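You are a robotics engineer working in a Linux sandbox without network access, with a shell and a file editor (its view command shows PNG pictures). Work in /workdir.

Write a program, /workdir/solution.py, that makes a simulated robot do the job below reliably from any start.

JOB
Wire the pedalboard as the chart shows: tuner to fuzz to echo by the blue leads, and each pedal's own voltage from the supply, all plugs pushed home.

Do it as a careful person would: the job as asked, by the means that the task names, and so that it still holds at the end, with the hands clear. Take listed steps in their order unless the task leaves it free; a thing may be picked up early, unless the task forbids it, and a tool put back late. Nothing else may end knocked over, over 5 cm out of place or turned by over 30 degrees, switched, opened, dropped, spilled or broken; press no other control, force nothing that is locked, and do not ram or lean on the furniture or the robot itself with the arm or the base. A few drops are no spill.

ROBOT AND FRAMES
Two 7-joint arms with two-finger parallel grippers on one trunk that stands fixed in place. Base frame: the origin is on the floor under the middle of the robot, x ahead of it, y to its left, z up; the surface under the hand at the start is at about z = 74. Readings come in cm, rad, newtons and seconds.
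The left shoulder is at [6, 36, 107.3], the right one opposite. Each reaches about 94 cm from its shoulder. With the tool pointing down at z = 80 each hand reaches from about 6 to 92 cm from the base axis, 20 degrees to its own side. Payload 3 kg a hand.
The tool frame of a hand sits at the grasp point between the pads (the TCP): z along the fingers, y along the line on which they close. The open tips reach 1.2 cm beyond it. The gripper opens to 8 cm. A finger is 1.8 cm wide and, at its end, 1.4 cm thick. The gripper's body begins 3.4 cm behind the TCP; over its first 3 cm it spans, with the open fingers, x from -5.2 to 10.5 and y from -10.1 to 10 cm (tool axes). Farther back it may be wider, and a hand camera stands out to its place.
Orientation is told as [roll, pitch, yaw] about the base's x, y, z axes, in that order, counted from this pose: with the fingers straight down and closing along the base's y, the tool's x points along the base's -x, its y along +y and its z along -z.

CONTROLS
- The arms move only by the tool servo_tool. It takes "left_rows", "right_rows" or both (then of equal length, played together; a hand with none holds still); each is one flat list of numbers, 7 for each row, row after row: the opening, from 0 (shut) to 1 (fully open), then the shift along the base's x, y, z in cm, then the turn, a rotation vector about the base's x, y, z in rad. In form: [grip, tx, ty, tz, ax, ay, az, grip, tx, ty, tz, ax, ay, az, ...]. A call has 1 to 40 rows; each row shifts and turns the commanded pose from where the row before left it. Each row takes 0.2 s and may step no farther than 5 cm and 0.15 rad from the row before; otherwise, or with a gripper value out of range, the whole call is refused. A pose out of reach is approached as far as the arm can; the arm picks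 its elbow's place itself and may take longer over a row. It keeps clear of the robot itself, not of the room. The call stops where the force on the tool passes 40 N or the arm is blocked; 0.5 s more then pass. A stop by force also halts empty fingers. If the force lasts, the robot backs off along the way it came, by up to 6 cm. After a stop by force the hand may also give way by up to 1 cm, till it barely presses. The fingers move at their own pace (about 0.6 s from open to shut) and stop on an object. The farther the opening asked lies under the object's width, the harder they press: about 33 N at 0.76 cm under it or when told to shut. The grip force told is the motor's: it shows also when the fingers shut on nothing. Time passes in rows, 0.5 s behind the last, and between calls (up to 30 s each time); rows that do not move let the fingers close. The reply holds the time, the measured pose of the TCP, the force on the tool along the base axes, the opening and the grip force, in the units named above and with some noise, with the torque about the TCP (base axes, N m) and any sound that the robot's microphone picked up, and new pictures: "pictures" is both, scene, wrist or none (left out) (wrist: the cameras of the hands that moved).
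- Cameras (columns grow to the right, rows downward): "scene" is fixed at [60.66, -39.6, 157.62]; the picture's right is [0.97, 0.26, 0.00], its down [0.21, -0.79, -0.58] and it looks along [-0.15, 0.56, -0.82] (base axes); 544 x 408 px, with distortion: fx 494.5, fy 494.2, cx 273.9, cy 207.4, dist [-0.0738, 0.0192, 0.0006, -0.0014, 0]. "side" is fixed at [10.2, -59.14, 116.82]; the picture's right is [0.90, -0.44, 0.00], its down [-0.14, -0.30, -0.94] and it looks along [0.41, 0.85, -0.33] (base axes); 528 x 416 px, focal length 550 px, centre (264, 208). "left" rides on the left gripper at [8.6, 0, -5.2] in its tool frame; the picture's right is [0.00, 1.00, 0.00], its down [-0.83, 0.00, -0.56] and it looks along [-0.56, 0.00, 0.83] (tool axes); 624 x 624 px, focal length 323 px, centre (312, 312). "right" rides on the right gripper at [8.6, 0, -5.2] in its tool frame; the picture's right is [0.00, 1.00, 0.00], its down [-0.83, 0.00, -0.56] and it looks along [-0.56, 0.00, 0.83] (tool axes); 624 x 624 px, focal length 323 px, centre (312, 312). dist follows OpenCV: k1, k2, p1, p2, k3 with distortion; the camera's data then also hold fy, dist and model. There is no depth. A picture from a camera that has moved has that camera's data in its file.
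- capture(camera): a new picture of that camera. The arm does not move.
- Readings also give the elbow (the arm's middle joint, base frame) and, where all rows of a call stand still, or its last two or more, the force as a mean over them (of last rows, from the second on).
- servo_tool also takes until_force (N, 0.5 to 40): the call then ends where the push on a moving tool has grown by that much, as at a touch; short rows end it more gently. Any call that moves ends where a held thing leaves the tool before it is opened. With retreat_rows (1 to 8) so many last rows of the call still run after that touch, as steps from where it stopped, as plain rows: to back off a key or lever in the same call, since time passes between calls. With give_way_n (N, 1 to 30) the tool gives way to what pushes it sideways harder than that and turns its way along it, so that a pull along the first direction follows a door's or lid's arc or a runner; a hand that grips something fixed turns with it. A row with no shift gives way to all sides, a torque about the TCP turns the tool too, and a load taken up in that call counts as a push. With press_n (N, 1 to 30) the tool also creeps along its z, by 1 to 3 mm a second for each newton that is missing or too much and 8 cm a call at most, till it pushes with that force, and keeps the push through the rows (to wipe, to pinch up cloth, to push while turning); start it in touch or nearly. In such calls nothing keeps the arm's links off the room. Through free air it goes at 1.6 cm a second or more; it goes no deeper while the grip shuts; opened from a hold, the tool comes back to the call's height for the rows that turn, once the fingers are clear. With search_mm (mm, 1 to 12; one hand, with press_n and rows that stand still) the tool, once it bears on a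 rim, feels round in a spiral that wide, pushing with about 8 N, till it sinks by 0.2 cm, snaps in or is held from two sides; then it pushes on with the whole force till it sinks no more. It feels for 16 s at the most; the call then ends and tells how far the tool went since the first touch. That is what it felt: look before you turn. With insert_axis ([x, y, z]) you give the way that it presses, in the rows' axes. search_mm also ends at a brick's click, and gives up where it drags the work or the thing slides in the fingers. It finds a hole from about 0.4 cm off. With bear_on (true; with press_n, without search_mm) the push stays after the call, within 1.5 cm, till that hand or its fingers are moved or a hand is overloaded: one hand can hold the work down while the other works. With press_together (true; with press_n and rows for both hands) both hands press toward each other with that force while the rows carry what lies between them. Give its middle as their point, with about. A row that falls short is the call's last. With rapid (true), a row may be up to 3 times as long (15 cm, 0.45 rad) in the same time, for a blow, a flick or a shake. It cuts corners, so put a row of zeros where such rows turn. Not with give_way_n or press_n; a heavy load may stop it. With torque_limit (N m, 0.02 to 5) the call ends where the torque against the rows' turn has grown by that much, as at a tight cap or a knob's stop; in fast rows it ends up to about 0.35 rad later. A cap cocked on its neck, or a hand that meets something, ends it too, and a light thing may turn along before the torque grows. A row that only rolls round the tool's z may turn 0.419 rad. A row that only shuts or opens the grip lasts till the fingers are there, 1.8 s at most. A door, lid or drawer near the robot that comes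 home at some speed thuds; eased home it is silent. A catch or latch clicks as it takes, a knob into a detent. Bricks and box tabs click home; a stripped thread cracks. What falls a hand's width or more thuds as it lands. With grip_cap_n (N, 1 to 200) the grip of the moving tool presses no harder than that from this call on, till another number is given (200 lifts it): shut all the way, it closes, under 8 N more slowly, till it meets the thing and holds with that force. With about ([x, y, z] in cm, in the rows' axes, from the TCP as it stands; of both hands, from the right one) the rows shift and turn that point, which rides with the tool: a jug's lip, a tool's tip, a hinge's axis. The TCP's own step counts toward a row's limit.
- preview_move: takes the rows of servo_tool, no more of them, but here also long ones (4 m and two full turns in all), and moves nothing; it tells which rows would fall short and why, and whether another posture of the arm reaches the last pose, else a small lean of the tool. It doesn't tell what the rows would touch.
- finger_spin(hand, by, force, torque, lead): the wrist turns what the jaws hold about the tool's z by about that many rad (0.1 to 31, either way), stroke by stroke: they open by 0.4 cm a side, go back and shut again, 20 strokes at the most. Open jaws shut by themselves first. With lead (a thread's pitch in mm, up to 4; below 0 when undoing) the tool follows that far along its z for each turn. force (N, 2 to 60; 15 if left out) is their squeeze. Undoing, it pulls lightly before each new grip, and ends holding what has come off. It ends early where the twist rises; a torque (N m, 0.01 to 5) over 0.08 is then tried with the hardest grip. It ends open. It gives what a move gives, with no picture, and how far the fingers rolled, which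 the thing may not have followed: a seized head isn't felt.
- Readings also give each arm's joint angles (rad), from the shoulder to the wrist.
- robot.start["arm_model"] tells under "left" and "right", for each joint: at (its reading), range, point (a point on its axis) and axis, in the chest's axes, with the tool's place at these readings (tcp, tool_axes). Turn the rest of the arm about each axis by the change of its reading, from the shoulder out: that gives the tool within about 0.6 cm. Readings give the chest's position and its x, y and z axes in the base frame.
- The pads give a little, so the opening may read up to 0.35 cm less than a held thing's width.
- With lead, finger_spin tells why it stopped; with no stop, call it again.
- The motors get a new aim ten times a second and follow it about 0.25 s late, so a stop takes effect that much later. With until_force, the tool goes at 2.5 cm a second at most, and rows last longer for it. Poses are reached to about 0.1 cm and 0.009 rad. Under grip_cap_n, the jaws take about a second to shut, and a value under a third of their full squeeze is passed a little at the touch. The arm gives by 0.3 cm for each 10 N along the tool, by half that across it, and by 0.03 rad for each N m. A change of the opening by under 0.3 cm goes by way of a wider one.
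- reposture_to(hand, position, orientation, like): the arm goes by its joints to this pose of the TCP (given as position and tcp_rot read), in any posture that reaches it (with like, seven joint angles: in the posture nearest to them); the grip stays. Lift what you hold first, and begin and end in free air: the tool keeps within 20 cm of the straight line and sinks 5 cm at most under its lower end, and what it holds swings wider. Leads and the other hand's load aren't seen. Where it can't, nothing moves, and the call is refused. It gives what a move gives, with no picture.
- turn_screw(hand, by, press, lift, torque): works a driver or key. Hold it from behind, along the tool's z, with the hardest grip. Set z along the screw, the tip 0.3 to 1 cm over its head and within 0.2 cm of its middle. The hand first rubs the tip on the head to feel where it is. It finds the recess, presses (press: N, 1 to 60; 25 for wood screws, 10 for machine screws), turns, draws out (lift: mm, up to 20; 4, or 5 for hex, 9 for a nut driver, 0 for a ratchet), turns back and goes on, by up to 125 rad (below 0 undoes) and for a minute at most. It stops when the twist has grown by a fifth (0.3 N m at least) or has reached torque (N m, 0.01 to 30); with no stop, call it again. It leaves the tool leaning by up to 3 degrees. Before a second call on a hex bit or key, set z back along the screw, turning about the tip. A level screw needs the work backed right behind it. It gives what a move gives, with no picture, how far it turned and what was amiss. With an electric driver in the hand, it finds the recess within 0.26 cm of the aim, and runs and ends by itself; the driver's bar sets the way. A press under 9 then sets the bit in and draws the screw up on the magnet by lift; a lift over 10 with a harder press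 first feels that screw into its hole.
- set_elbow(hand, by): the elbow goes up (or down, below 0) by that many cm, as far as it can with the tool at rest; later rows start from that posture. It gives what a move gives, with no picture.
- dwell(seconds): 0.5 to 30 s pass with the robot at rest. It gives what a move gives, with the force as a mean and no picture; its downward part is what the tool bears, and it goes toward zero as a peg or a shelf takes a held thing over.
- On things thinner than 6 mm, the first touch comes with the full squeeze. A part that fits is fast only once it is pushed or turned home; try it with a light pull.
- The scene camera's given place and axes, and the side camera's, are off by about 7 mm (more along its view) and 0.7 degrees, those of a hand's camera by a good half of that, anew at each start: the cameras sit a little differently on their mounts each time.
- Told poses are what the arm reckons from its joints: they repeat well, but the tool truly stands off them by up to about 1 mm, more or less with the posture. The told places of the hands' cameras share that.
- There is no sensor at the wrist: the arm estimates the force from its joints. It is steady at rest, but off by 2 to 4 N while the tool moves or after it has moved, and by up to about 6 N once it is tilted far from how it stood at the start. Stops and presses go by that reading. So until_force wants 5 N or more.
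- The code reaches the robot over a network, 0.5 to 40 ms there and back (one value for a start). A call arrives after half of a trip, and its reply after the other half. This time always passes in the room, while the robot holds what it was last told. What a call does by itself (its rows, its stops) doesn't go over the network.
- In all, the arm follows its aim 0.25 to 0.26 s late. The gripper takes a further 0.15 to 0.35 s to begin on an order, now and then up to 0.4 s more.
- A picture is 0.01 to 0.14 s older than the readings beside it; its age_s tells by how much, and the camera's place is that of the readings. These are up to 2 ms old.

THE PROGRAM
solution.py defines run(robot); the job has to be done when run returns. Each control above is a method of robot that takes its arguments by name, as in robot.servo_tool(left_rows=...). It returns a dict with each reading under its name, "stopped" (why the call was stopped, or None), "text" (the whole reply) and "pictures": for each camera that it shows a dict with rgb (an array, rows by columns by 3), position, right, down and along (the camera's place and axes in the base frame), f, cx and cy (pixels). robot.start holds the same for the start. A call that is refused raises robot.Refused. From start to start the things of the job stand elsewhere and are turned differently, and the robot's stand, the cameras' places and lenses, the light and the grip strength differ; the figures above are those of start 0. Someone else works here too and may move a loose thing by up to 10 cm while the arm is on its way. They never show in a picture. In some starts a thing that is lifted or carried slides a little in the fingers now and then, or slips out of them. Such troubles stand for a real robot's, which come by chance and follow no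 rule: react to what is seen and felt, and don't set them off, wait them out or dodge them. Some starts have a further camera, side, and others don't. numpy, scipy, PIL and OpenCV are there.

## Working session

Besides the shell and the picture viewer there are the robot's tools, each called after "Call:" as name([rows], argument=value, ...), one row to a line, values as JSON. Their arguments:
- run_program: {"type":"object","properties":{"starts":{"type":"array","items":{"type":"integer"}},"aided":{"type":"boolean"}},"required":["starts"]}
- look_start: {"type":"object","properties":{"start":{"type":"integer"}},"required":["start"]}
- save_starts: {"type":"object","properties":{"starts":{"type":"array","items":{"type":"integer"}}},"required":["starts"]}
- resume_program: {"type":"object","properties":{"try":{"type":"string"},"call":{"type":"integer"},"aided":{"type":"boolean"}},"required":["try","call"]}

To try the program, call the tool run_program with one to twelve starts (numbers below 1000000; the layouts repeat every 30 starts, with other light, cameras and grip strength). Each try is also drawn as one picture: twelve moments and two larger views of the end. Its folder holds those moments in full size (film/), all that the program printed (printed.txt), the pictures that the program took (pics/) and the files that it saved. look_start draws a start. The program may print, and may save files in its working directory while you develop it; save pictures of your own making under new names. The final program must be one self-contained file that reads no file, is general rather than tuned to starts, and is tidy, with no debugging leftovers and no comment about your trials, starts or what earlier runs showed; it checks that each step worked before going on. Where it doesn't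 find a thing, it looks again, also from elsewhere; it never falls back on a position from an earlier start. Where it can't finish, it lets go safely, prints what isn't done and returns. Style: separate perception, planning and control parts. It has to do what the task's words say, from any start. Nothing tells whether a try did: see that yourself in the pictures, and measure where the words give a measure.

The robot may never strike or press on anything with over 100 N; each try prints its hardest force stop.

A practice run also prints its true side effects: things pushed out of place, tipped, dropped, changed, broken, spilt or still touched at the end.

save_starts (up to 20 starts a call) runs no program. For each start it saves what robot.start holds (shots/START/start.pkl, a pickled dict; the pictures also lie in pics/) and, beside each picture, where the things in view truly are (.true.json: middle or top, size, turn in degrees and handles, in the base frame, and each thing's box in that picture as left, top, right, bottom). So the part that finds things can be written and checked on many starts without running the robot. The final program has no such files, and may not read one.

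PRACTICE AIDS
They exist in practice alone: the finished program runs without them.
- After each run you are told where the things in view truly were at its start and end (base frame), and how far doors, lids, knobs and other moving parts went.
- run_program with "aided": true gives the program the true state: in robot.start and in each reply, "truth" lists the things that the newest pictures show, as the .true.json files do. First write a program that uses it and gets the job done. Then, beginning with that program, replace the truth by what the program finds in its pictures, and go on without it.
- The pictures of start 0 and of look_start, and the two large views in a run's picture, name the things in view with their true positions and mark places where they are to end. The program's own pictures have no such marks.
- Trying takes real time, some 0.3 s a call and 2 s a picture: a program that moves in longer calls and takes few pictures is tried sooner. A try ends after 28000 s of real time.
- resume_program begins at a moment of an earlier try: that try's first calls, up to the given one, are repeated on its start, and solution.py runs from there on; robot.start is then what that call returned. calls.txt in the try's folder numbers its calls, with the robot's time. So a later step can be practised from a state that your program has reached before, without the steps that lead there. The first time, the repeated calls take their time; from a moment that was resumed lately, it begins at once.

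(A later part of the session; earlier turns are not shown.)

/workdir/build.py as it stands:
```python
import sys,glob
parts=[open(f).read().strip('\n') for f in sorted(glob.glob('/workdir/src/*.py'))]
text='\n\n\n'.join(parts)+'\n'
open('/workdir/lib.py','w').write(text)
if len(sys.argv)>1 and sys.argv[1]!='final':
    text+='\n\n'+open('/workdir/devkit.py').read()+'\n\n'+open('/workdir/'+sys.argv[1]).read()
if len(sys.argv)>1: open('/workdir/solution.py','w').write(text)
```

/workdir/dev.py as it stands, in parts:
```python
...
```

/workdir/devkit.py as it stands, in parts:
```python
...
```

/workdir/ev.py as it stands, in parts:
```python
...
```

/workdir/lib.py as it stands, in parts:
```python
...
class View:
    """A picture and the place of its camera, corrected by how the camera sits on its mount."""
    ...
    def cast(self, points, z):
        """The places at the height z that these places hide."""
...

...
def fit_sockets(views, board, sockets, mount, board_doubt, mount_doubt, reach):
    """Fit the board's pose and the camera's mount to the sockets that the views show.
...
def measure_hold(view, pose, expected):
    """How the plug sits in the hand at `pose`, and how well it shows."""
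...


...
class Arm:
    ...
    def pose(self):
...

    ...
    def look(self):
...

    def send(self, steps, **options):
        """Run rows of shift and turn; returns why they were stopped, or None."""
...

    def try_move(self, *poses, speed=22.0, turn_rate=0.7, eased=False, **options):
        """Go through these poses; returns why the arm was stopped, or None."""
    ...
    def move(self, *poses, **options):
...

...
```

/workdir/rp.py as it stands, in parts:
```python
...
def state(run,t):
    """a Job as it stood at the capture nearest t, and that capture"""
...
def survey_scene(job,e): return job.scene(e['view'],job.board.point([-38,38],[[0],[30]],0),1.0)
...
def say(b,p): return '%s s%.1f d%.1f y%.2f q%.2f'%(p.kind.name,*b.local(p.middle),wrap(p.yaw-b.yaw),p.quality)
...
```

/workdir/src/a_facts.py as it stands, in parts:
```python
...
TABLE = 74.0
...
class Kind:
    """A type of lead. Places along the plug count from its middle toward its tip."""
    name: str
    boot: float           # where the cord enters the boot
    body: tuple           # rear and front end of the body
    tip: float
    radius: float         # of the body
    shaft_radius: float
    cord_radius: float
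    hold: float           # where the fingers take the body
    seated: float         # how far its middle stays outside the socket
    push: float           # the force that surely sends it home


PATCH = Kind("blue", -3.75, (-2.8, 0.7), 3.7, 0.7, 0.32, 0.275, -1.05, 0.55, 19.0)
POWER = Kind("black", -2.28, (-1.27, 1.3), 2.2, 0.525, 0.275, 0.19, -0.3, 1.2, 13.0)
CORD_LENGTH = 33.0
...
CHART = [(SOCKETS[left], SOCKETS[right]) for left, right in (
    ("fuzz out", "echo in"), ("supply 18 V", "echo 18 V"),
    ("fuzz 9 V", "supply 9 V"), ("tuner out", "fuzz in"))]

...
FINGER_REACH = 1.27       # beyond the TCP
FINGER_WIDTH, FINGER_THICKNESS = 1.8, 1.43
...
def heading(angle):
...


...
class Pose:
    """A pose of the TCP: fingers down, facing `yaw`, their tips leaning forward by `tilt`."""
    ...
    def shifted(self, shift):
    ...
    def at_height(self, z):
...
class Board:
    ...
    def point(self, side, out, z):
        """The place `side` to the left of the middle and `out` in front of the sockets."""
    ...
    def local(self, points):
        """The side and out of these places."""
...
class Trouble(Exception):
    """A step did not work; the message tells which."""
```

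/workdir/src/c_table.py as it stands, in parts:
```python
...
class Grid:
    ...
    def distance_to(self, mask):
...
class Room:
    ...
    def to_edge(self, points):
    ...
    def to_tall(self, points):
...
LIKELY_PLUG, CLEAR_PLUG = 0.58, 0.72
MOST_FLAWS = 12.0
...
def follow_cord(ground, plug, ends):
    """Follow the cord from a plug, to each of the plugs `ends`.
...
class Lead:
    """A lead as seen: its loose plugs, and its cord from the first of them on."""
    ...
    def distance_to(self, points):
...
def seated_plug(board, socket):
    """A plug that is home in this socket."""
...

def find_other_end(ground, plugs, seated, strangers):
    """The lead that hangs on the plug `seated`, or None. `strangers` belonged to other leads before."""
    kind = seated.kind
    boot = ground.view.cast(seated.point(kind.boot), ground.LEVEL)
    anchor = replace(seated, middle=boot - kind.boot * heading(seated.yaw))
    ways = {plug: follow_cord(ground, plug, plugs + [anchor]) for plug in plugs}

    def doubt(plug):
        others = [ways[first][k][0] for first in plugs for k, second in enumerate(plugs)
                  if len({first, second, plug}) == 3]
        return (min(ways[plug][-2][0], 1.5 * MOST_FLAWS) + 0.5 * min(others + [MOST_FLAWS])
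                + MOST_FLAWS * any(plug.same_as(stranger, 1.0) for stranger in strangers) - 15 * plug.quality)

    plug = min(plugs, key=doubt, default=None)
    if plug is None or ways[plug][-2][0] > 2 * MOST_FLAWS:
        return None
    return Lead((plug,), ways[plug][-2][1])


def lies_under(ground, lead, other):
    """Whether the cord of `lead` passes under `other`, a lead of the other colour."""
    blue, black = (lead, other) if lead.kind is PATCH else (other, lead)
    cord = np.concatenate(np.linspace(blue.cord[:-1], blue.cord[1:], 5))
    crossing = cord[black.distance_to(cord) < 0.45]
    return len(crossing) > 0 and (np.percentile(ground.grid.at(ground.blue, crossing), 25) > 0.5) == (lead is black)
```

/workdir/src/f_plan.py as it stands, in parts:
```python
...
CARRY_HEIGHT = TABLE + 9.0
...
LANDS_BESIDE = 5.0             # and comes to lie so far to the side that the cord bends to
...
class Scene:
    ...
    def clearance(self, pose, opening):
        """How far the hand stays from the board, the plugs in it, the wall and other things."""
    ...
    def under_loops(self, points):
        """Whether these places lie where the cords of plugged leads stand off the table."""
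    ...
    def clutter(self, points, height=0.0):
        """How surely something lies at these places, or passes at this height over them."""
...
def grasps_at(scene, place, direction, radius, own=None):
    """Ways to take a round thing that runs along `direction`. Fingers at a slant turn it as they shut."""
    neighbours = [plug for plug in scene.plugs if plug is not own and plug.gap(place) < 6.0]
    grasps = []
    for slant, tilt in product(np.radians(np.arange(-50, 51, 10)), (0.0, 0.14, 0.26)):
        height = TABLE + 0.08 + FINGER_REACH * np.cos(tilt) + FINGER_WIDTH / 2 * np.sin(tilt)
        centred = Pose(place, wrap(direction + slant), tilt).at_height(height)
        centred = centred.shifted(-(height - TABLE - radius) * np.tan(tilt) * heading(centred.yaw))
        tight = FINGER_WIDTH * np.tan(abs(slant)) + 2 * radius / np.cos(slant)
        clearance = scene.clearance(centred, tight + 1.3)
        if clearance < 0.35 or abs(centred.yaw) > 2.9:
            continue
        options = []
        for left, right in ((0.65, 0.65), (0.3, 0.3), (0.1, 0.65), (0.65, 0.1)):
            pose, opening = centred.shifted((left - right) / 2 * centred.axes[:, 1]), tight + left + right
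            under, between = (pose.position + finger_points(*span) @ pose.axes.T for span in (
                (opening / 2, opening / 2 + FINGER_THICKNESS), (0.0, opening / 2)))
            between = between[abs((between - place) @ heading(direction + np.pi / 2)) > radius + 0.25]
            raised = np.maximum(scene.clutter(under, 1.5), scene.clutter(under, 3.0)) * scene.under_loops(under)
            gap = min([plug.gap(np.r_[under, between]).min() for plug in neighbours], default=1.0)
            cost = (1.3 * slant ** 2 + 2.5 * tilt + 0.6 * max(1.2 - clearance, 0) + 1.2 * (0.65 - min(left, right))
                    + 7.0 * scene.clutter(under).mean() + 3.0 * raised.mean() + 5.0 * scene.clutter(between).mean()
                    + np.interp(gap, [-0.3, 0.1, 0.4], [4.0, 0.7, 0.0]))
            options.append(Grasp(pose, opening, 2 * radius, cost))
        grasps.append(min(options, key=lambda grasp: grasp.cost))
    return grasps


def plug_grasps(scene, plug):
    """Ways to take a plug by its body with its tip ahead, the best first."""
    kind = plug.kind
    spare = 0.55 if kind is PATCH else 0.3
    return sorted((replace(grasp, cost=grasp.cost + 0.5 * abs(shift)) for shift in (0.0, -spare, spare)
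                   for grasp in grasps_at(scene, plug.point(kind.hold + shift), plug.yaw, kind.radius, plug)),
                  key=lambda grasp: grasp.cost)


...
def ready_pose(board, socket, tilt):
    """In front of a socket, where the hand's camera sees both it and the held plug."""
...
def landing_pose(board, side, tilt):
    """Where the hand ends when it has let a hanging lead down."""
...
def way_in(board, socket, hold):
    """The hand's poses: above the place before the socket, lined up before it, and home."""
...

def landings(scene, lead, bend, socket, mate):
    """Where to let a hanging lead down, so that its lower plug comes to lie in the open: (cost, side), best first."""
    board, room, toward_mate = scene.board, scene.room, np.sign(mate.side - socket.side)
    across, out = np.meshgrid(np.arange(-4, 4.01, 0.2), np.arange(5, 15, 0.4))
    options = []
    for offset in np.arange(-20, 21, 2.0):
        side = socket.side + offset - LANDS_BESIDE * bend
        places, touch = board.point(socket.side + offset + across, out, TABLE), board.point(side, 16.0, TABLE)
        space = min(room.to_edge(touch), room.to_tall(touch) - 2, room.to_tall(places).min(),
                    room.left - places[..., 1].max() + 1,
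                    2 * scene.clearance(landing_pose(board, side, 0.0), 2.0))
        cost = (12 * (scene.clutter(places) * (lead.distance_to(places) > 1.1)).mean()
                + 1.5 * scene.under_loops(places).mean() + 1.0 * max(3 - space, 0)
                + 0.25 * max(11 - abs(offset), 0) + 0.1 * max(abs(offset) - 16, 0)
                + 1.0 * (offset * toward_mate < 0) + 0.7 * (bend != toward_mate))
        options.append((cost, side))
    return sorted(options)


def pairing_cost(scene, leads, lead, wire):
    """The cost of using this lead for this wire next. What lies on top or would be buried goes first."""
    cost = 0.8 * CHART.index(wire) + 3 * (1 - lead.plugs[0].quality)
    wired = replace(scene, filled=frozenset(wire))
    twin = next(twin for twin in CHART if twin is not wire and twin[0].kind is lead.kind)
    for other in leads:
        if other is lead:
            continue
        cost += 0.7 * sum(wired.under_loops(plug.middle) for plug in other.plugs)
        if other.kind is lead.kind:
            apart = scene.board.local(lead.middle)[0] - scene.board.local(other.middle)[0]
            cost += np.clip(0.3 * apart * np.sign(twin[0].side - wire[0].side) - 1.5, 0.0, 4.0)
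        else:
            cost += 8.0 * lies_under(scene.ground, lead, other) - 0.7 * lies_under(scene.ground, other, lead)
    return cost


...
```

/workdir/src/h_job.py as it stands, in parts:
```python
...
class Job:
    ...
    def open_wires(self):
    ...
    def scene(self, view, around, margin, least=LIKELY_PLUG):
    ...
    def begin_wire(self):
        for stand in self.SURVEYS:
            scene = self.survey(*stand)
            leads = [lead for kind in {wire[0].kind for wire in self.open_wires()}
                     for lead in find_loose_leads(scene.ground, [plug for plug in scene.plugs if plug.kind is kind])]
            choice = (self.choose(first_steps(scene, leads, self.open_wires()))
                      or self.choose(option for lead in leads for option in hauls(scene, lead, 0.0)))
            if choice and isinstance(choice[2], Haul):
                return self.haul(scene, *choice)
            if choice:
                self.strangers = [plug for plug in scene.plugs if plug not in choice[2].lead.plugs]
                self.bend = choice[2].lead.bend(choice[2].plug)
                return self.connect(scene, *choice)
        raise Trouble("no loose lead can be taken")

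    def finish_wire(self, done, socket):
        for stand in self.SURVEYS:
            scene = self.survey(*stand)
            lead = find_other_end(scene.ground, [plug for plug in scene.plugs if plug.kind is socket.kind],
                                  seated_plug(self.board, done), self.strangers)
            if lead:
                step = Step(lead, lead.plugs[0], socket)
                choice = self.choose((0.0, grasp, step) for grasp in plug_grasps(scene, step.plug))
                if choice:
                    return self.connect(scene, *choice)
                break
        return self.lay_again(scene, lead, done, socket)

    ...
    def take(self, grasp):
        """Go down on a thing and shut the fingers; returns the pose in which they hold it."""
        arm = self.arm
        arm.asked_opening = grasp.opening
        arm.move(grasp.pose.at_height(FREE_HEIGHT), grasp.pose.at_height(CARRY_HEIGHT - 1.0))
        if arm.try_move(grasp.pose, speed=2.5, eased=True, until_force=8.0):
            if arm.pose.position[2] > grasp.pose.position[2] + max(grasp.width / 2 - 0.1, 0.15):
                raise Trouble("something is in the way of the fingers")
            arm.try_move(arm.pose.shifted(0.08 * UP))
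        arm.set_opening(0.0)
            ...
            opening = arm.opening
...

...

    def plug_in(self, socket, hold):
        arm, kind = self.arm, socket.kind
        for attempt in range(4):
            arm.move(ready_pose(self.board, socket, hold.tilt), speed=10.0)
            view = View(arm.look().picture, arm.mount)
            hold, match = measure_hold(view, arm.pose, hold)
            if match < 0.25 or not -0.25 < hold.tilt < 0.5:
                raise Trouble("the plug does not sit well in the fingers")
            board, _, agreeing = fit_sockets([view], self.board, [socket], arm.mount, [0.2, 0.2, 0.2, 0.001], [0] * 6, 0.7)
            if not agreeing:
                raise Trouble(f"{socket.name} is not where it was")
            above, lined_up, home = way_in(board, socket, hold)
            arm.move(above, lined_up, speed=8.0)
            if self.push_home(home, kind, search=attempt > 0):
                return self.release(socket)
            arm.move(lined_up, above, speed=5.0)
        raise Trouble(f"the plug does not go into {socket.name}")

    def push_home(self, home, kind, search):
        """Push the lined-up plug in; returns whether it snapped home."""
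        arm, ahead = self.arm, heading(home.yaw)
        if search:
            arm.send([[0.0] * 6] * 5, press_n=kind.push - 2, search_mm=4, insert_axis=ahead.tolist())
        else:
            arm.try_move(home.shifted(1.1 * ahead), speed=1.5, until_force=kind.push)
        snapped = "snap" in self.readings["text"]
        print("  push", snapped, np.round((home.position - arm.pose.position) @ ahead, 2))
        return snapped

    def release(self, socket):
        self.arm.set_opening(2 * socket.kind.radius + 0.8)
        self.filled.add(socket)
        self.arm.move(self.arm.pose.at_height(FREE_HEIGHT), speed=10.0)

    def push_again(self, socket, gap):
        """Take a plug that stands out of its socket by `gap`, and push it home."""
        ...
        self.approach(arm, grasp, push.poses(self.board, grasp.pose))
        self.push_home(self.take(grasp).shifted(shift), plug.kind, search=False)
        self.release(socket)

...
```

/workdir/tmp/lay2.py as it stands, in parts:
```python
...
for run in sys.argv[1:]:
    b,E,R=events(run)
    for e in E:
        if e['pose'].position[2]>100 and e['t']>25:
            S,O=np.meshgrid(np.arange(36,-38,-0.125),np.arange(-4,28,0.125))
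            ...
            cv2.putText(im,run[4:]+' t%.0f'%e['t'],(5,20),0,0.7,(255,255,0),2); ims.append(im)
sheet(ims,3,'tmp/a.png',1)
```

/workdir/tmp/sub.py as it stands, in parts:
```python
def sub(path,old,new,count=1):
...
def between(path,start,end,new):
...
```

View /workdir/tmp/a.png

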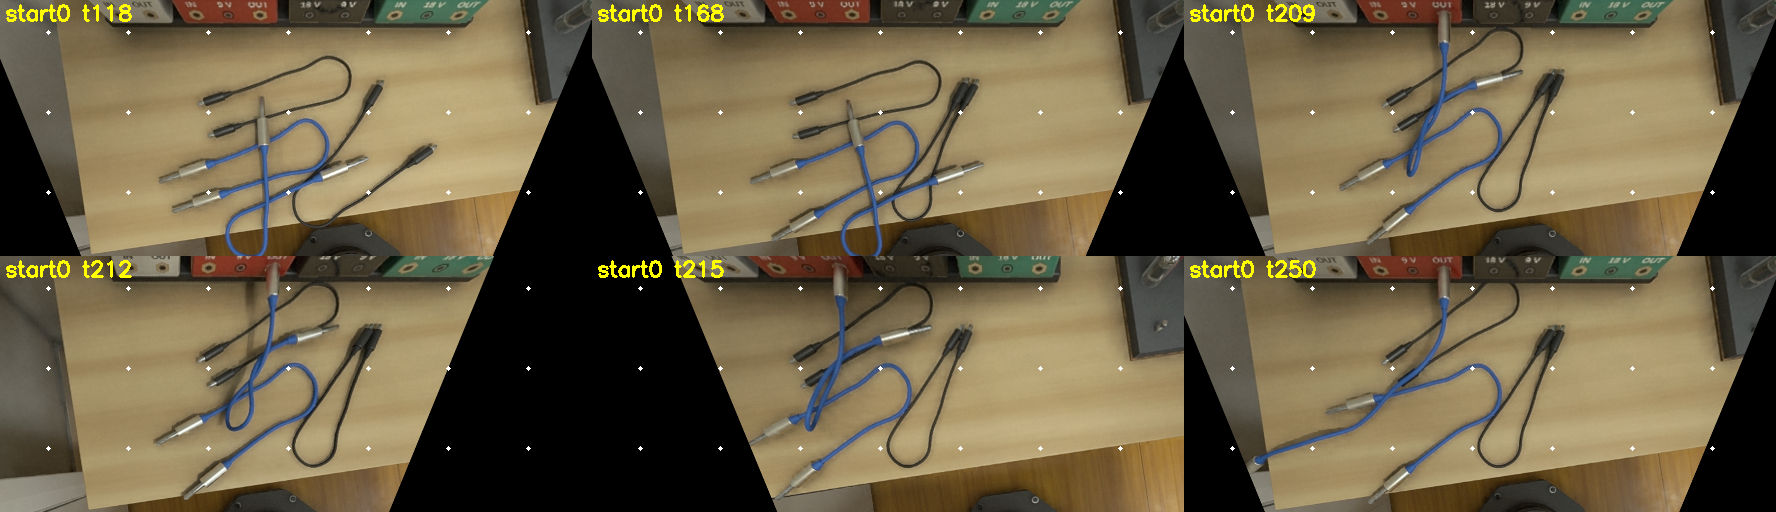

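```bash
cd /workdir
PYTHONPATH=tmp python - <<'E'
from sub import *
sub('a_facts.py','0.7, 0.32, 0.275, -1.05, 0.55, 19.0)','0.7, 0.32, 0.275, -1.25, 0.55, 19.0, 12.0)')
sub('a_facts.py','0.525, 0.275, 0.19, -0.3, 1.2, 13.0)','0.525, 0.275, 0.19, -0.45, 1.2, 13.0, 8.0)')
sub('a_facts.py','''sends it home
''','''sends it home
    rests: float          # how far from the board it comes to lie once the other plug is in
''')
sub('a_facts.py','''    ("fuzz out", "echo in"), ("supply 18 V", "echo 18 V"),
    ("fuzz 9 V", "supply 9 V"), ("tuner out", "fuzz in"))]''','''    ("fuzz out", "echo in"), ("fuzz 9 V", "supply 9 V"),
    ("supply 18 V", "echo 18 V"), ("tuner out", "fuzz in"))]''')
sub('f_plan.py','if plug is not own and plug.gap(place) < 6.0]\n','if plug is not own and plug.gap(place) < 6.0\n                  and plug.quality > LIKELY_PLUG + 0.05]\n    slimness = np.interp(radius, [0.5, 0.7], [1.0, 0.45])\n')
sub('f_plan.py','''                    + 7.0 * scene.clutter(under).mean() + 3.0 * raised.mean() + 5.0 * scene.clutter(between).mean()
                    + np.interp''','''                    + slimness * (7.0 * scene.clutter(under).mean() + 5.0 * scene.clutter(between).mean())
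                    + 3.0 * raised.mean() + np.interp''')
sub('f_plan.py','''    spare = 0.55 if kind is PATCH else 0.3
    return sorted((replace(grasp, cost=grasp.cost + 0.5 * abs(shift)) for shift in (0.0, -spare, spare)
''','''    shifts = (0.0, -0.6, 0.35) if kind is PATCH else (0.0, -0.3)
    return sorted((replace(grasp, cost=grasp.cost + 0.5 * abs(shift) + max(shift, 0)) for shift in shifts
''')
between('f_plan.py','def landings(','def pairing_cost','''def landings(scene, lead, bend, socket, mate):
    """Where to let a hanging lead down, so that its lower plug can be taken later: (cost, side), best first."""
    board, room, kind = scene.board, scene.room, lead.kind
    across, out = np.meshgrid(np.arange(-3.5, 3.51, 0.2), np.arange(-3.0, 4.01, 0.4) + kind.rests)
    options = []
    for offset in np.r_[-20:-6:1.5, 20:6:-1.5]:
        rest, side = socket.side + offset, socket.side + offset - LANDS_BESIDE * bend
        places, track = board.point(rest + across, out, TABLE), board.point(rest, [8.0, 12.0, 16.0], TABLE)
        hands = [Pose(board.point(rest, kind.rests, TABLE + 1.35), board.yaw + share * offset) for share in (0.01, 0.04)]
        space = min(room.to_edge(track).min() - 2.5, room.to_tall(track).min() - 3.0,
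                    2 * scene.clearance(landing_pose(board, side, 0.0), 2.0))
        cords = sum(np.clip(2.2 - abs(rest - other.side) / 2, 0, 1) for other in scene.filled)
        cost = ((6 if kind is PATCH else 12) * (scene.clutter(places) * (lead.distance_to(places) > 1.1)).mean()
                + 1.2 * cords + 0.5 * scene.under_loops(places).mean() + 1.0 * max(3 - space, 0)
                + 2.0 * (max(scene.clearance(hand, 2.5) for hand in hands) < 0.5)
                + 0.25 * max(11 - abs(offset), 0) + 0.1 * max(abs(offset) - 16, 0)
                + 2.5 * (offset * bend < 0) + 0.5 * (offset * (mate.side - socket.side) < 0))
        options.append((cost, side))
    return sorted(options)


''')
between('c_table.py','def find_other_end(','def lies_under','''def find_other_end(ground, plugs, seated, strangers):
    """The lead that hangs on the plug `seated`, or None if its loose plug is not among `plugs`.

    `strangers` are the plugs of the other loose lead of this kind as last seen; None if there is no such lead.
    """
    kind = seated.kind
    boot = ground.view.cast(seated.point(kind.boot), ground.LEVEL)
    anchor = replace(seated, middle=boot - kind.boot * heading(seated.yaw))
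    ways = {plug: follow_cord(ground, plug, plugs + [anchor]) for plug in plugs}

    def doubt(own):
        rest = [ways[first][k][0] for first in plugs for k, second in enumerate(plugs)
                if first is not second and own not in (first, second)]
        other_lead = 0.0 if strangers is None else min(rest + [MOST_FLAWS])
        if own is None:
            return other_lead + MOST_FLAWS + (3.0 if strangers is None else -3.0)
        nearest = min([np.linalg.norm(own.middle - plug.middle) for plug in strangers or []], default=np.inf)
        return (other_lead + min(ways[own][-2][0], MOST_FLAWS) + np.interp(nearest, [1.0, 4.0], [8.0, 0.0])
                + 40 * max(CLEAR_PLUG - own.quality, 0) - 5.0 * (other_lead < MOST_FLAWS / 2 and strangers is not None))

    plug = min([*plugs, None], key=doubt)
    return plug and Lead((plug,), ways[plug][-2][1])


''')
sub('h_job.py','''                self.strangers = [plug for plug in scene.plugs if plug not in choice[2].lead.plugs]
''','''                self.strangers = [plug for lead in leads for plug in lead.plugs
                                  if lead is not choice[2].lead and plug.kind is choice[2].plug.kind]
''')
sub('h_job.py','''    def finish_wire(self, done, socket):
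''','''    def finish_wire(self, done, socket):
        last = sum(wire[0].kind is socket.kind for wire in self.open_wires()) == 1
''')
sub('h_job.py','seated_plug(self.board, done), self.strangers)','seated_plug(self.board, done), None if last else self.strangers)')
sub('h_job.py','grasp.pose.at_height(CARRY_HEIGHT - 1.0))','grasp.pose.at_height(max(TABLE + 6.0, grasp.pose.position[2] + 2.5)))')
between('h_job.py','    def plug_in(self','    def release(','''    def plug_in(self, socket, hold):
        arm, kind = self.arm, socket.kind
        for attempt in range(3):
            arm.move(ready_pose(self.board, socket, hold.tilt), speed=10.0)
            view = View(arm.look().picture, arm.mount)
            hold, match = measure_hold(view, arm.pose, hold)
            print("  hold", np.round([*hold.middle, hold.tilt, match], 2)) if match < 0.3 or attempt else 0
            if match < 0.25 or not -0.25 < hold.tilt < 0.5:
                raise Trouble("the plug does not sit well in the fingers")
            board, _, agreeing = fit_sockets([view], self.board, [socket], arm.mount, [0.2, 0.2, 0.2, 0.001], [0] * 6, 0.7)
            if not agreeing:
                raise Trouble(f"{socket.name} is not where it was")
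            above, lined_up, home = way_in(board, socket, hold)
            arm.move(above, lined_up, speed=8.0)
            snapped = self.push(home, kind, search=attempt > 0)
            gap = (home.position - arm.pose.position) @ heading(board.yaw)
            print("  push", snapped, round(gap, 2))
            if snapped or gap < 0.45 * (kind.tip - kind.seated):
                self.release(socket)
                return None if snapped else self.push_again(socket, gap)
            arm.move(lined_up, above, speed=5.0)
        raise Trouble(f"the plug does not go into {socket.name}")

    def push(self, home, kind, search):
        """Push the lined-up plug in, as far as the fingers allow; returns whether it snapped home."""
        arm, ahead = self.arm, heading(home.yaw)
        if search:
            arm.send([[0.0] * 6] * 5, press_n=kind.push - 2, search_mm=4, insert_axis=ahead.tolist())
        else:
            room = self.board.local(home.position)[1] - FINGER_WIDTH / 2 - FINGER_REACH * np.sin(home.tilt)
            arm.try_move(home.shifted(min(1.1, room + 0.5) * ahead), speed=1.5, until_force=kind.push)
        return "snap" in self.readings["text"]

''')
sub('h_job.py','self.push_home(self.take(grasp).shifted(shift), plug.kind, search=False)','print("  again", self.push(self.take(grasp).shifted(shift), plug.kind, search=False))')
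E
python build.py; python t12.py; sed -i 's/tgt//' rp.py; cat > tmp/oe.py <<'E'
import sys; sys.path.insert(0,'/workdir')
from rp import *
for run,ts in (('014_start0',(209,212,215,250)),('014_start2',(53,)),('014_start7',(142,203,245)),('013_start7',(58,129,131,142,201)),('013_start1',(55,114,167))):
  for t in ts:
    job,e=state(run,t); b=job.board; sc=survey_scene(job,e)
    w=[w for w in job.open_wires() if job.filled.intersection(w)][0]; done,s=sorted(w,key=lambda s:s not in job.filled)
    last=sum(w[0].kind is s.kind for w in job.open_wires())==1
    l=find_other_end(sc.ground,[p for p in sc.plugs if p.kind is s.kind],seated_plug(b,done),None if last else [])
    print(run,t,done.name,last,l and say(b,l.plugs[0]))
E
python tmp/oe.py
```

```text
start0 [('bla', 1), ('bla', 1)] left at -23,8 yaw -1.9 tilt 0.00 cost 1.0 ('blue', 'fuzz out', 11, 1) [0.3 0.4 1.1 0. ]
start16 [] left at 29,6 yaw 1.7 tilt 0.00 cost 0.3 ('black', 'fuzz 9 V', 13, 1) [0.2 0.3 0.8 0. ]
start20 [] left at -11,9 yaw -0.5 tilt 0.00 cost 1.6 ('blue', 'echo in', -6, 1) [0.2 0.3 1.1 0. ]
start1 [] left at -12,8 yaw 0.5 tilt 0.00 cost 1.1 ('haul', array([-8.,  7., -0.])) [0.2 0.3 1.2 0. ]
start2 [] left at -16,9 yaw -0.6 tilt 0.00 cost 0.2 ('blue', 'echo in', -6, 1) [0.3 0.3 1.3 0. ]
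start3 [] left at -15,16 yaw -0.5 tilt 0.00 cost 0.5 ('haul', array([-3.,  9., -0.])) [0.2 0.3 3.7 0.2]
start4 [('blu', 1), ('blu', 1)] left at -25,7 yaw -1.9 tilt 0.00 cost 0.0 ('blue', 'echo in', -2, 1) [0.2 0.4 1.1 0. ]
start5 [] left at 23,6 yaw 1.8 tilt 0.00 cost 1.0 ('black', 'supply 9 V', 7, 1) [0.2 0.3 1.  0. ]
start6 [('bla', 1), ('bla', 1)] left at -14,12 yaw -1.6 tilt 0.00 cost 0.0 ('blue', 'echo in', -4, 1) [0.2 0.3 1.2 0. ]
start7 [] left at -22,8 yaw -1.9 tilt 0.00 cost 1.3 ('blue', 'fuzz out', -6, -1) [0.2 0.3 1.1 0. ]
start8 [] left at -16,8 yaw -0.7 tilt 0.14 cost 1.9 ('blue', 'echo in', -6, 1) [0.2 0.3 1.1 0. ]
start9 [] left at -8,12 yaw -1.6 tilt 0.00 cost 0.1 ('blue', 'echo in', -6, 1) [0.3 0.4 1.1 0. ]
014_start0 209 fuzz out False blue s-3.1 d5.8 y-1.29 q0.77
014_start0 212 fuzz out False blue s-3.6 d5.5 y-1.29 q0.77
014_start0 215 fuzz out False blue s-2.7 d5.8 y-1.29 q0.78
014_start0 250 fuzz out False None
014_start2 53 echo in False blue s1.4 d12.5 y1.10 q0.75
014_start7 142 fuzz out False blue s-6.7 d14.9 y-1.86 q0.84
014_start7 203 supply 18 V False black s-13.3 d7.2 y-0.50 q0.82
014_start7 245 supply 18 V False black s-21.0 d7.8 y-0.90 q0.88
013_start7 58 echo in False blue s2.8 d12.8 y1.13 q0.82
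013_start7 129 supply 18 V False None
013_start7 131 supply 18 V False black s3.1 d10.4 y0.73 q0.76
013_start7 142 supply 18 V False black s4.8 d9.9 y1.62 q0.78
013_start7 201 fuzz 9 V True black s5.9 d3.4 y0.42 q0.67
013_start1 55 echo in False blue s2.6 d13.3 y1.16 q0.80
013_start1 114 echo 18 V False black s-19.3 d6.0 y-1.00 q0.82
013_start1 167 echo 18 V False black s-9.0 d9.0 y0.23 q0.65
```

```bash
cd /workdir && python build.py dev.py
```

```text
(no output)
```

Call:
run_program(starts=[0,2,9], aided=true)

```text
start 0: the program ran to its end; ended at 228 s after 142 calls; force stops 0; side effects: none; picture: runs/015_start0/film.png
truly, at the start (base frame, cm): blue patch lead middle [43.2, 17.2, 74.3]; patch plug middle [39.0, 28.0, 74.7], turned 10.0 degrees; patch plug middle [43.2, 28.7, 74.7], turned 11.0 degrees; blue patch lead middle [48.1, 3.1, 74.4]; patch plug middle [50.8, -8.1, 74.7], turned -176.0 degrees; patch plug middle [46.7, -8.4, 74.7], turned -176.0 degrees; black power lead middle [51.3, 13.9, 74.3]; power plug middle [47.4, 23.6, 74.5], turned 10.0 degrees; power plug middle [51.6, 24.3, 74.5], turned 10.0 degrees; black power lead middle [37.8, 9.6, 74.3]; power plug middle [44.4, 1.5, 74.5], turned -152.0 degrees; power plug middle [40.7, -0.4, 74.5], turned -152.0 degrees; door lever middle [23.9, 55.1, 102.1], turned to -0.0 degrees (shut 0.0, open 40.0); pedalboard middle [64.5, 12.9, 77.9], turned -99.0 degrees; small valve middle [53.4, -18.4, 78.2], turned -30.0 degrees; fuse middle [47.5, -18.4, 76.0], turned -90.0 degrees
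truly, at the end (base frame, cm): blue patch lead middle [52.1, 11.1, 74.6]; patch plug middle [42.7, 8.4, 76.4], turned 132.0 degrees; patch plug middle [43.9, 8.3, 77.2], turned 134.0 degrees; blue patch lead middle [47.4, 9.7, 76.7]; patch plug middle [56.0, 2.1, 77.8], turned -99.0 degrees; patch plug middle [58.3, 17.0, 77.8], turned -98.0 degrees; black power lead middle [48.8, 15.3, 76.6]; power plug middle [56.2, 7.7, 77.8], turned -99.0 degrees; power plug middle [58.2, 20.7, 77.8], turned -98.0 degrees; black power lead middle [46.3, 7.0, 76.2]; power plug middle [56.8, 11.6, 77.9], turned -98.0 degrees; power plug middle [54.9, -1.4, 77.8], turned -98.0 degrees; small valve middle [53.4, -18.4, 78.2], turned -30.0 degrees; fuse middle [47.5, -18.4, 76.0], turned -90.0 degrees; rectifier valve middle [59.2, -18.4, 79.4], turned -65.0 degrees; pedalboard middle [64.5, 12.9, 77.9], turned -99.0 degrees
truly, parts that move: door lever turns from 0 (shut) to 40 (open) degrees: -0 at the start, -0 to -0 on the way, -0 at the end
24 blue>fuzz out left
58   push True -0.04
62 blue>echo in left
84   push True 0.04
88 black>supply 9 V left
122   push True 0.11
131 black>fuzz 9 V left
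148   push True 0.1
153 black>supply 18 V left
178   push True -0.07
182 black>echo 18 V left
199   push True 0.17
208 Trouble: no loose lead can be taken
214 Trouble: no loose lead can be taken
220 Trouble: no loose lead can be taken
228 Trouble: no loose lead can be taken
real 745 cpu 19 {'reposture_to': 23, 'servo_tool': 632, 'capture': 71} 6

start 2: the program ran to its end; ended at 295 s after 167 calls; force stops 0; side effects: none; picture: runs/015_start2/film.png
truly, at the start (base frame, cm): blue patch lead middle [38.5, 25.1, 74.3]; patch plug middle [39.0, 36.6, 74.7], turned -13.0 degrees; patch plug middle [43.1, 35.7, 74.7], turned -13.0 degrees; blue patch lead middle [43.5, 5.1, 74.7]; patch plug middle [52.0, -2.6, 74.7], turned -141.0 degrees; patch plug middle [48.7, -5.3, 74.7], turned -141.0 degrees; black power lead middle [50.1, 26.6, 74.3]; power plug middle [48.8, 37.0, 74.5], turned -4.0 degrees; power plug middle [53.0, 36.7, 74.5], turned -4.0 degrees; black power lead middle [43.6, 10.2, 74.3]; power plug middle [41.8, -0.1, 74.5], turned 158.0 degrees; power plug middle [37.9, 1.5, 74.5], turned 158.0 degrees; rectifier valve middle [59.2, -18.4, 79.4], turned -65.0 degrees; power valve middle [65.0, -18.4, 78.7], turned -50.0 degrees; power valve middle [65.0, -23.6, 78.7], turned -145.0 degrees; small valve middle [53.4, -18.4, 78.2], turned -30.0 degrees
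truly, at the end (base frame, cm): blue patch lead middle [48.5, 24.9, 76.1]; patch plug middle [59.9, 26.5, 77.8], turned -96.0 degrees; patch plug middle [59.3, 21.3, 77.8], turned -96.0 degrees; blue patch lead middle [47.3, 7.7, 76.1]; patch plug middle [58.6, 14.2, 77.8], turned -95.0 degrees; patch plug middle [57.1, -0.9, 77.8], turned -96.0 degrees; black power lead middle [52.3, 11.3, 81.1]; power plug middle [58.3, 17.8, 77.8], turned -95.0 degrees; power plug middle [56.9, 4.7, 77.8], turned -95.0 degrees; black power lead middle [47.1, 2.9, 76.1]; power plug middle [57.4, 8.7, 77.8], turned -96.0 degrees; power plug middle [56.1, -4.5, 77.9], turned -96.0 degrees; door lever middle [23.9, 55.1, 102.1], turned to -0.0 degrees (shut 0.0, open 40.0); small valve middle [53.4, -23.6, 78.2], turned -70.0 degrees; pilot bulb middle [47.5, -23.6, 76.5], turned -90.0 degrees; small valve middle [53.4, -18.4, 78.2], turned -30.0 degrees
truly, parts that move: door lever turns from 0 (shut) to 40 (open) degrees: -0 at the start, -0 to -0 on the way, -0 at the end
22 blue>echo in left
50   push True 0.06
54 blue>fuzz out left
76   push True -0.08
81 black>supply 9 V left
116   push True -0.07
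120 black>fuzz 9 V left
137   push True -0.22
142 blue>fuzz in left
173   push True -0.06
178 blue>tuner out left
198   push True -0.25
203 Drawing a lead into the open left
225 black>echo 18 V left
254   push True -0.07
258 black>supply 18 V left
274   push False 0.04
277 Pushing the plug in supply 18 V home left
284   again True
288   seats [(0.12, 0.39, True), (-0.02, 0.42, True)]
289   seats [(-0.1, 0.31, True), (-0.03, 0.38, True), (0.0, 0.34, True)]
291   seats [(0.17, 0.37, True), (0.01, 0.37, True), (-0.11, 0.39, True)]
295 The pedalboard is wired.
real 1034 cpu 25 {'reposture_to': 17, 'servo_tool': 932, 'capture': 61} 8

start 9: the program ran to its end; ended at 330 s after 202 calls; force stops 0; side effects: none; picture: runs/015_start9/film.png
truly, at the start (base frame, cm): blue patch lead middle [36.4, 18.7, 74.3]; patch plug middle [39.0, 30.1, 74.7], turned -21.0 degrees; patch plug middle [42.5, 28.4, 74.7], turned -22.0 degrees; blue patch lead middle [51.0, 8.9, 74.5]; patch plug middle [52.7, -2.6, 74.7], turned 178.0 degrees; patch plug middle [48.6, -2.4, 74.7], turned 177.0 degrees; black power lead middle [47.3, 12.0, 74.3]; power plug middle [47.7, 22.1, 74.5], turned -13.0 degrees; power plug middle [51.4, 21.9, 74.5], turned -16.0 degrees; black power lead middle [41.8, 6.5, 74.4]; power plug middle [44.8, -3.2, 74.5], turned -173.0 degrees; power plug middle [41.1, -4.1, 74.5], turned -175.0 degrees; door lever middle [23.9, 55.1, 102.1], turned to -0.0 degrees (shut 0.0, open 40.0); rectifier valve middle [59.2, -18.4, 79.4], turned -65.0 degrees; small valve middle [53.4, -18.4, 78.2], turned -30.0 degrees; power valve middle [65.0, -18.4, 78.7], turned -50.0 degrees
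truly, at the end (base frame, cm): blue patch lead middle [45.0, 19.2, 76.0]; patch plug middle [55.6, 23.8, 77.8], turned -80.0 degrees; patch plug middle [56.5, 18.7, 77.8], turned -80.0 degrees; blue patch lead middle [48.6, 2.1, 76.0]; patch plug middle [57.7, 11.6, 77.8], turned -80.0 degrees; patch plug middle [60.3, -3.4, 77.8], turned -81.0 degrees; black power lead middle [50.8, 7.6, 82.1]; power plug middle [56.4, 15.0, 77.8], turned -80.0 degrees; power plug middle [58.6, 2.0, 77.8], turned -81.0 degrees; black power lead middle [49.6, -2.4, 76.1]; power plug middle [58.0, 6.0, 77.8], turned -80.0 degrees; power plug middle [60.3, -7.0, 77.8], turned -80.0 degrees; door lever middle [23.9, 55.1, 102.1], turned to -0.0 degrees (shut 0.0, open 40.0); small valve middle [53.4, -23.6, 78.2], turned -70.0 degrees; pilot bulb middle [47.5, -23.6, 76.5], turned -90.0 degrees; small valve middle [53.4, -18.4, 78.2], turned -30.0 degrees
truly, parts that move: door lever turns from 0 (shut) to 40 (open) degrees: -0 at the start, -0 to -0 on the way, -0 at the end
19 blue>echo in left
52   push True -0.0
56 blue>fuzz out left
74   push False 1.9
76   hold [-2.64  0.01  0.59 -0.06  0.47]
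76 Trouble: fuzz out is not where it was
88 blue>fuzz out left
106   push True 0.13
110 black>fuzz 9 V left
136   push True -0.21
140 black>supply 9 V left
157   push True -0.33
162 blue>fuzz in left
189   push True 0.01
193 blue>tuner out left
212   push True -0.14
217 black>echo 18 V left
247   push True -0.18
252 black>supply 18 V left
257 Trouble: the plug is not where it was seen
263 black>supply 18 V right
285 Trouble: something is in the way of the fingers
293 black>supply 18 V left
310   push False -0.08
313 Pushing the plug in supply 18 V home left
320   again True
324   seats [(-0.08, 0.39, True), (-0.08, 0.42, True)]
326   seats [(-0.1, 0.38, True), (0.03, 0.28, True), (-0.07, 0.29, True)]
327   seats [(0.15, 0.35, True), (-0.03, 0.33, True), (-0.1, 0.38, True)]
330 The pedalboard is wired.
real 1189 cpu 21 {'reposture_to': 5, 'servo_tool': 1084, 'capture': 80} 8
```

```bash
cd /workdir && sed -i "s/if e\['pose'\].position\[2\]>100 and e\['t'\]>25:/if e['pose'].position[2]>100 and e['t']>25 and abs(b.local(e['pose'].position)[0])<2 and e['t']-last>9:\n            last=e['t']/; s/b,E,R=events(run)/b,E,R=events(run); last=0/; s/sheet(ims,3,'tmp\/a.png',1)/sheet(ims,4,'tmp\/a.png',0.85)/" tmp/lay2.py && python tmp/lay2.py 015_start0 015_start2 015_start9
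```

```text
(no output)
```

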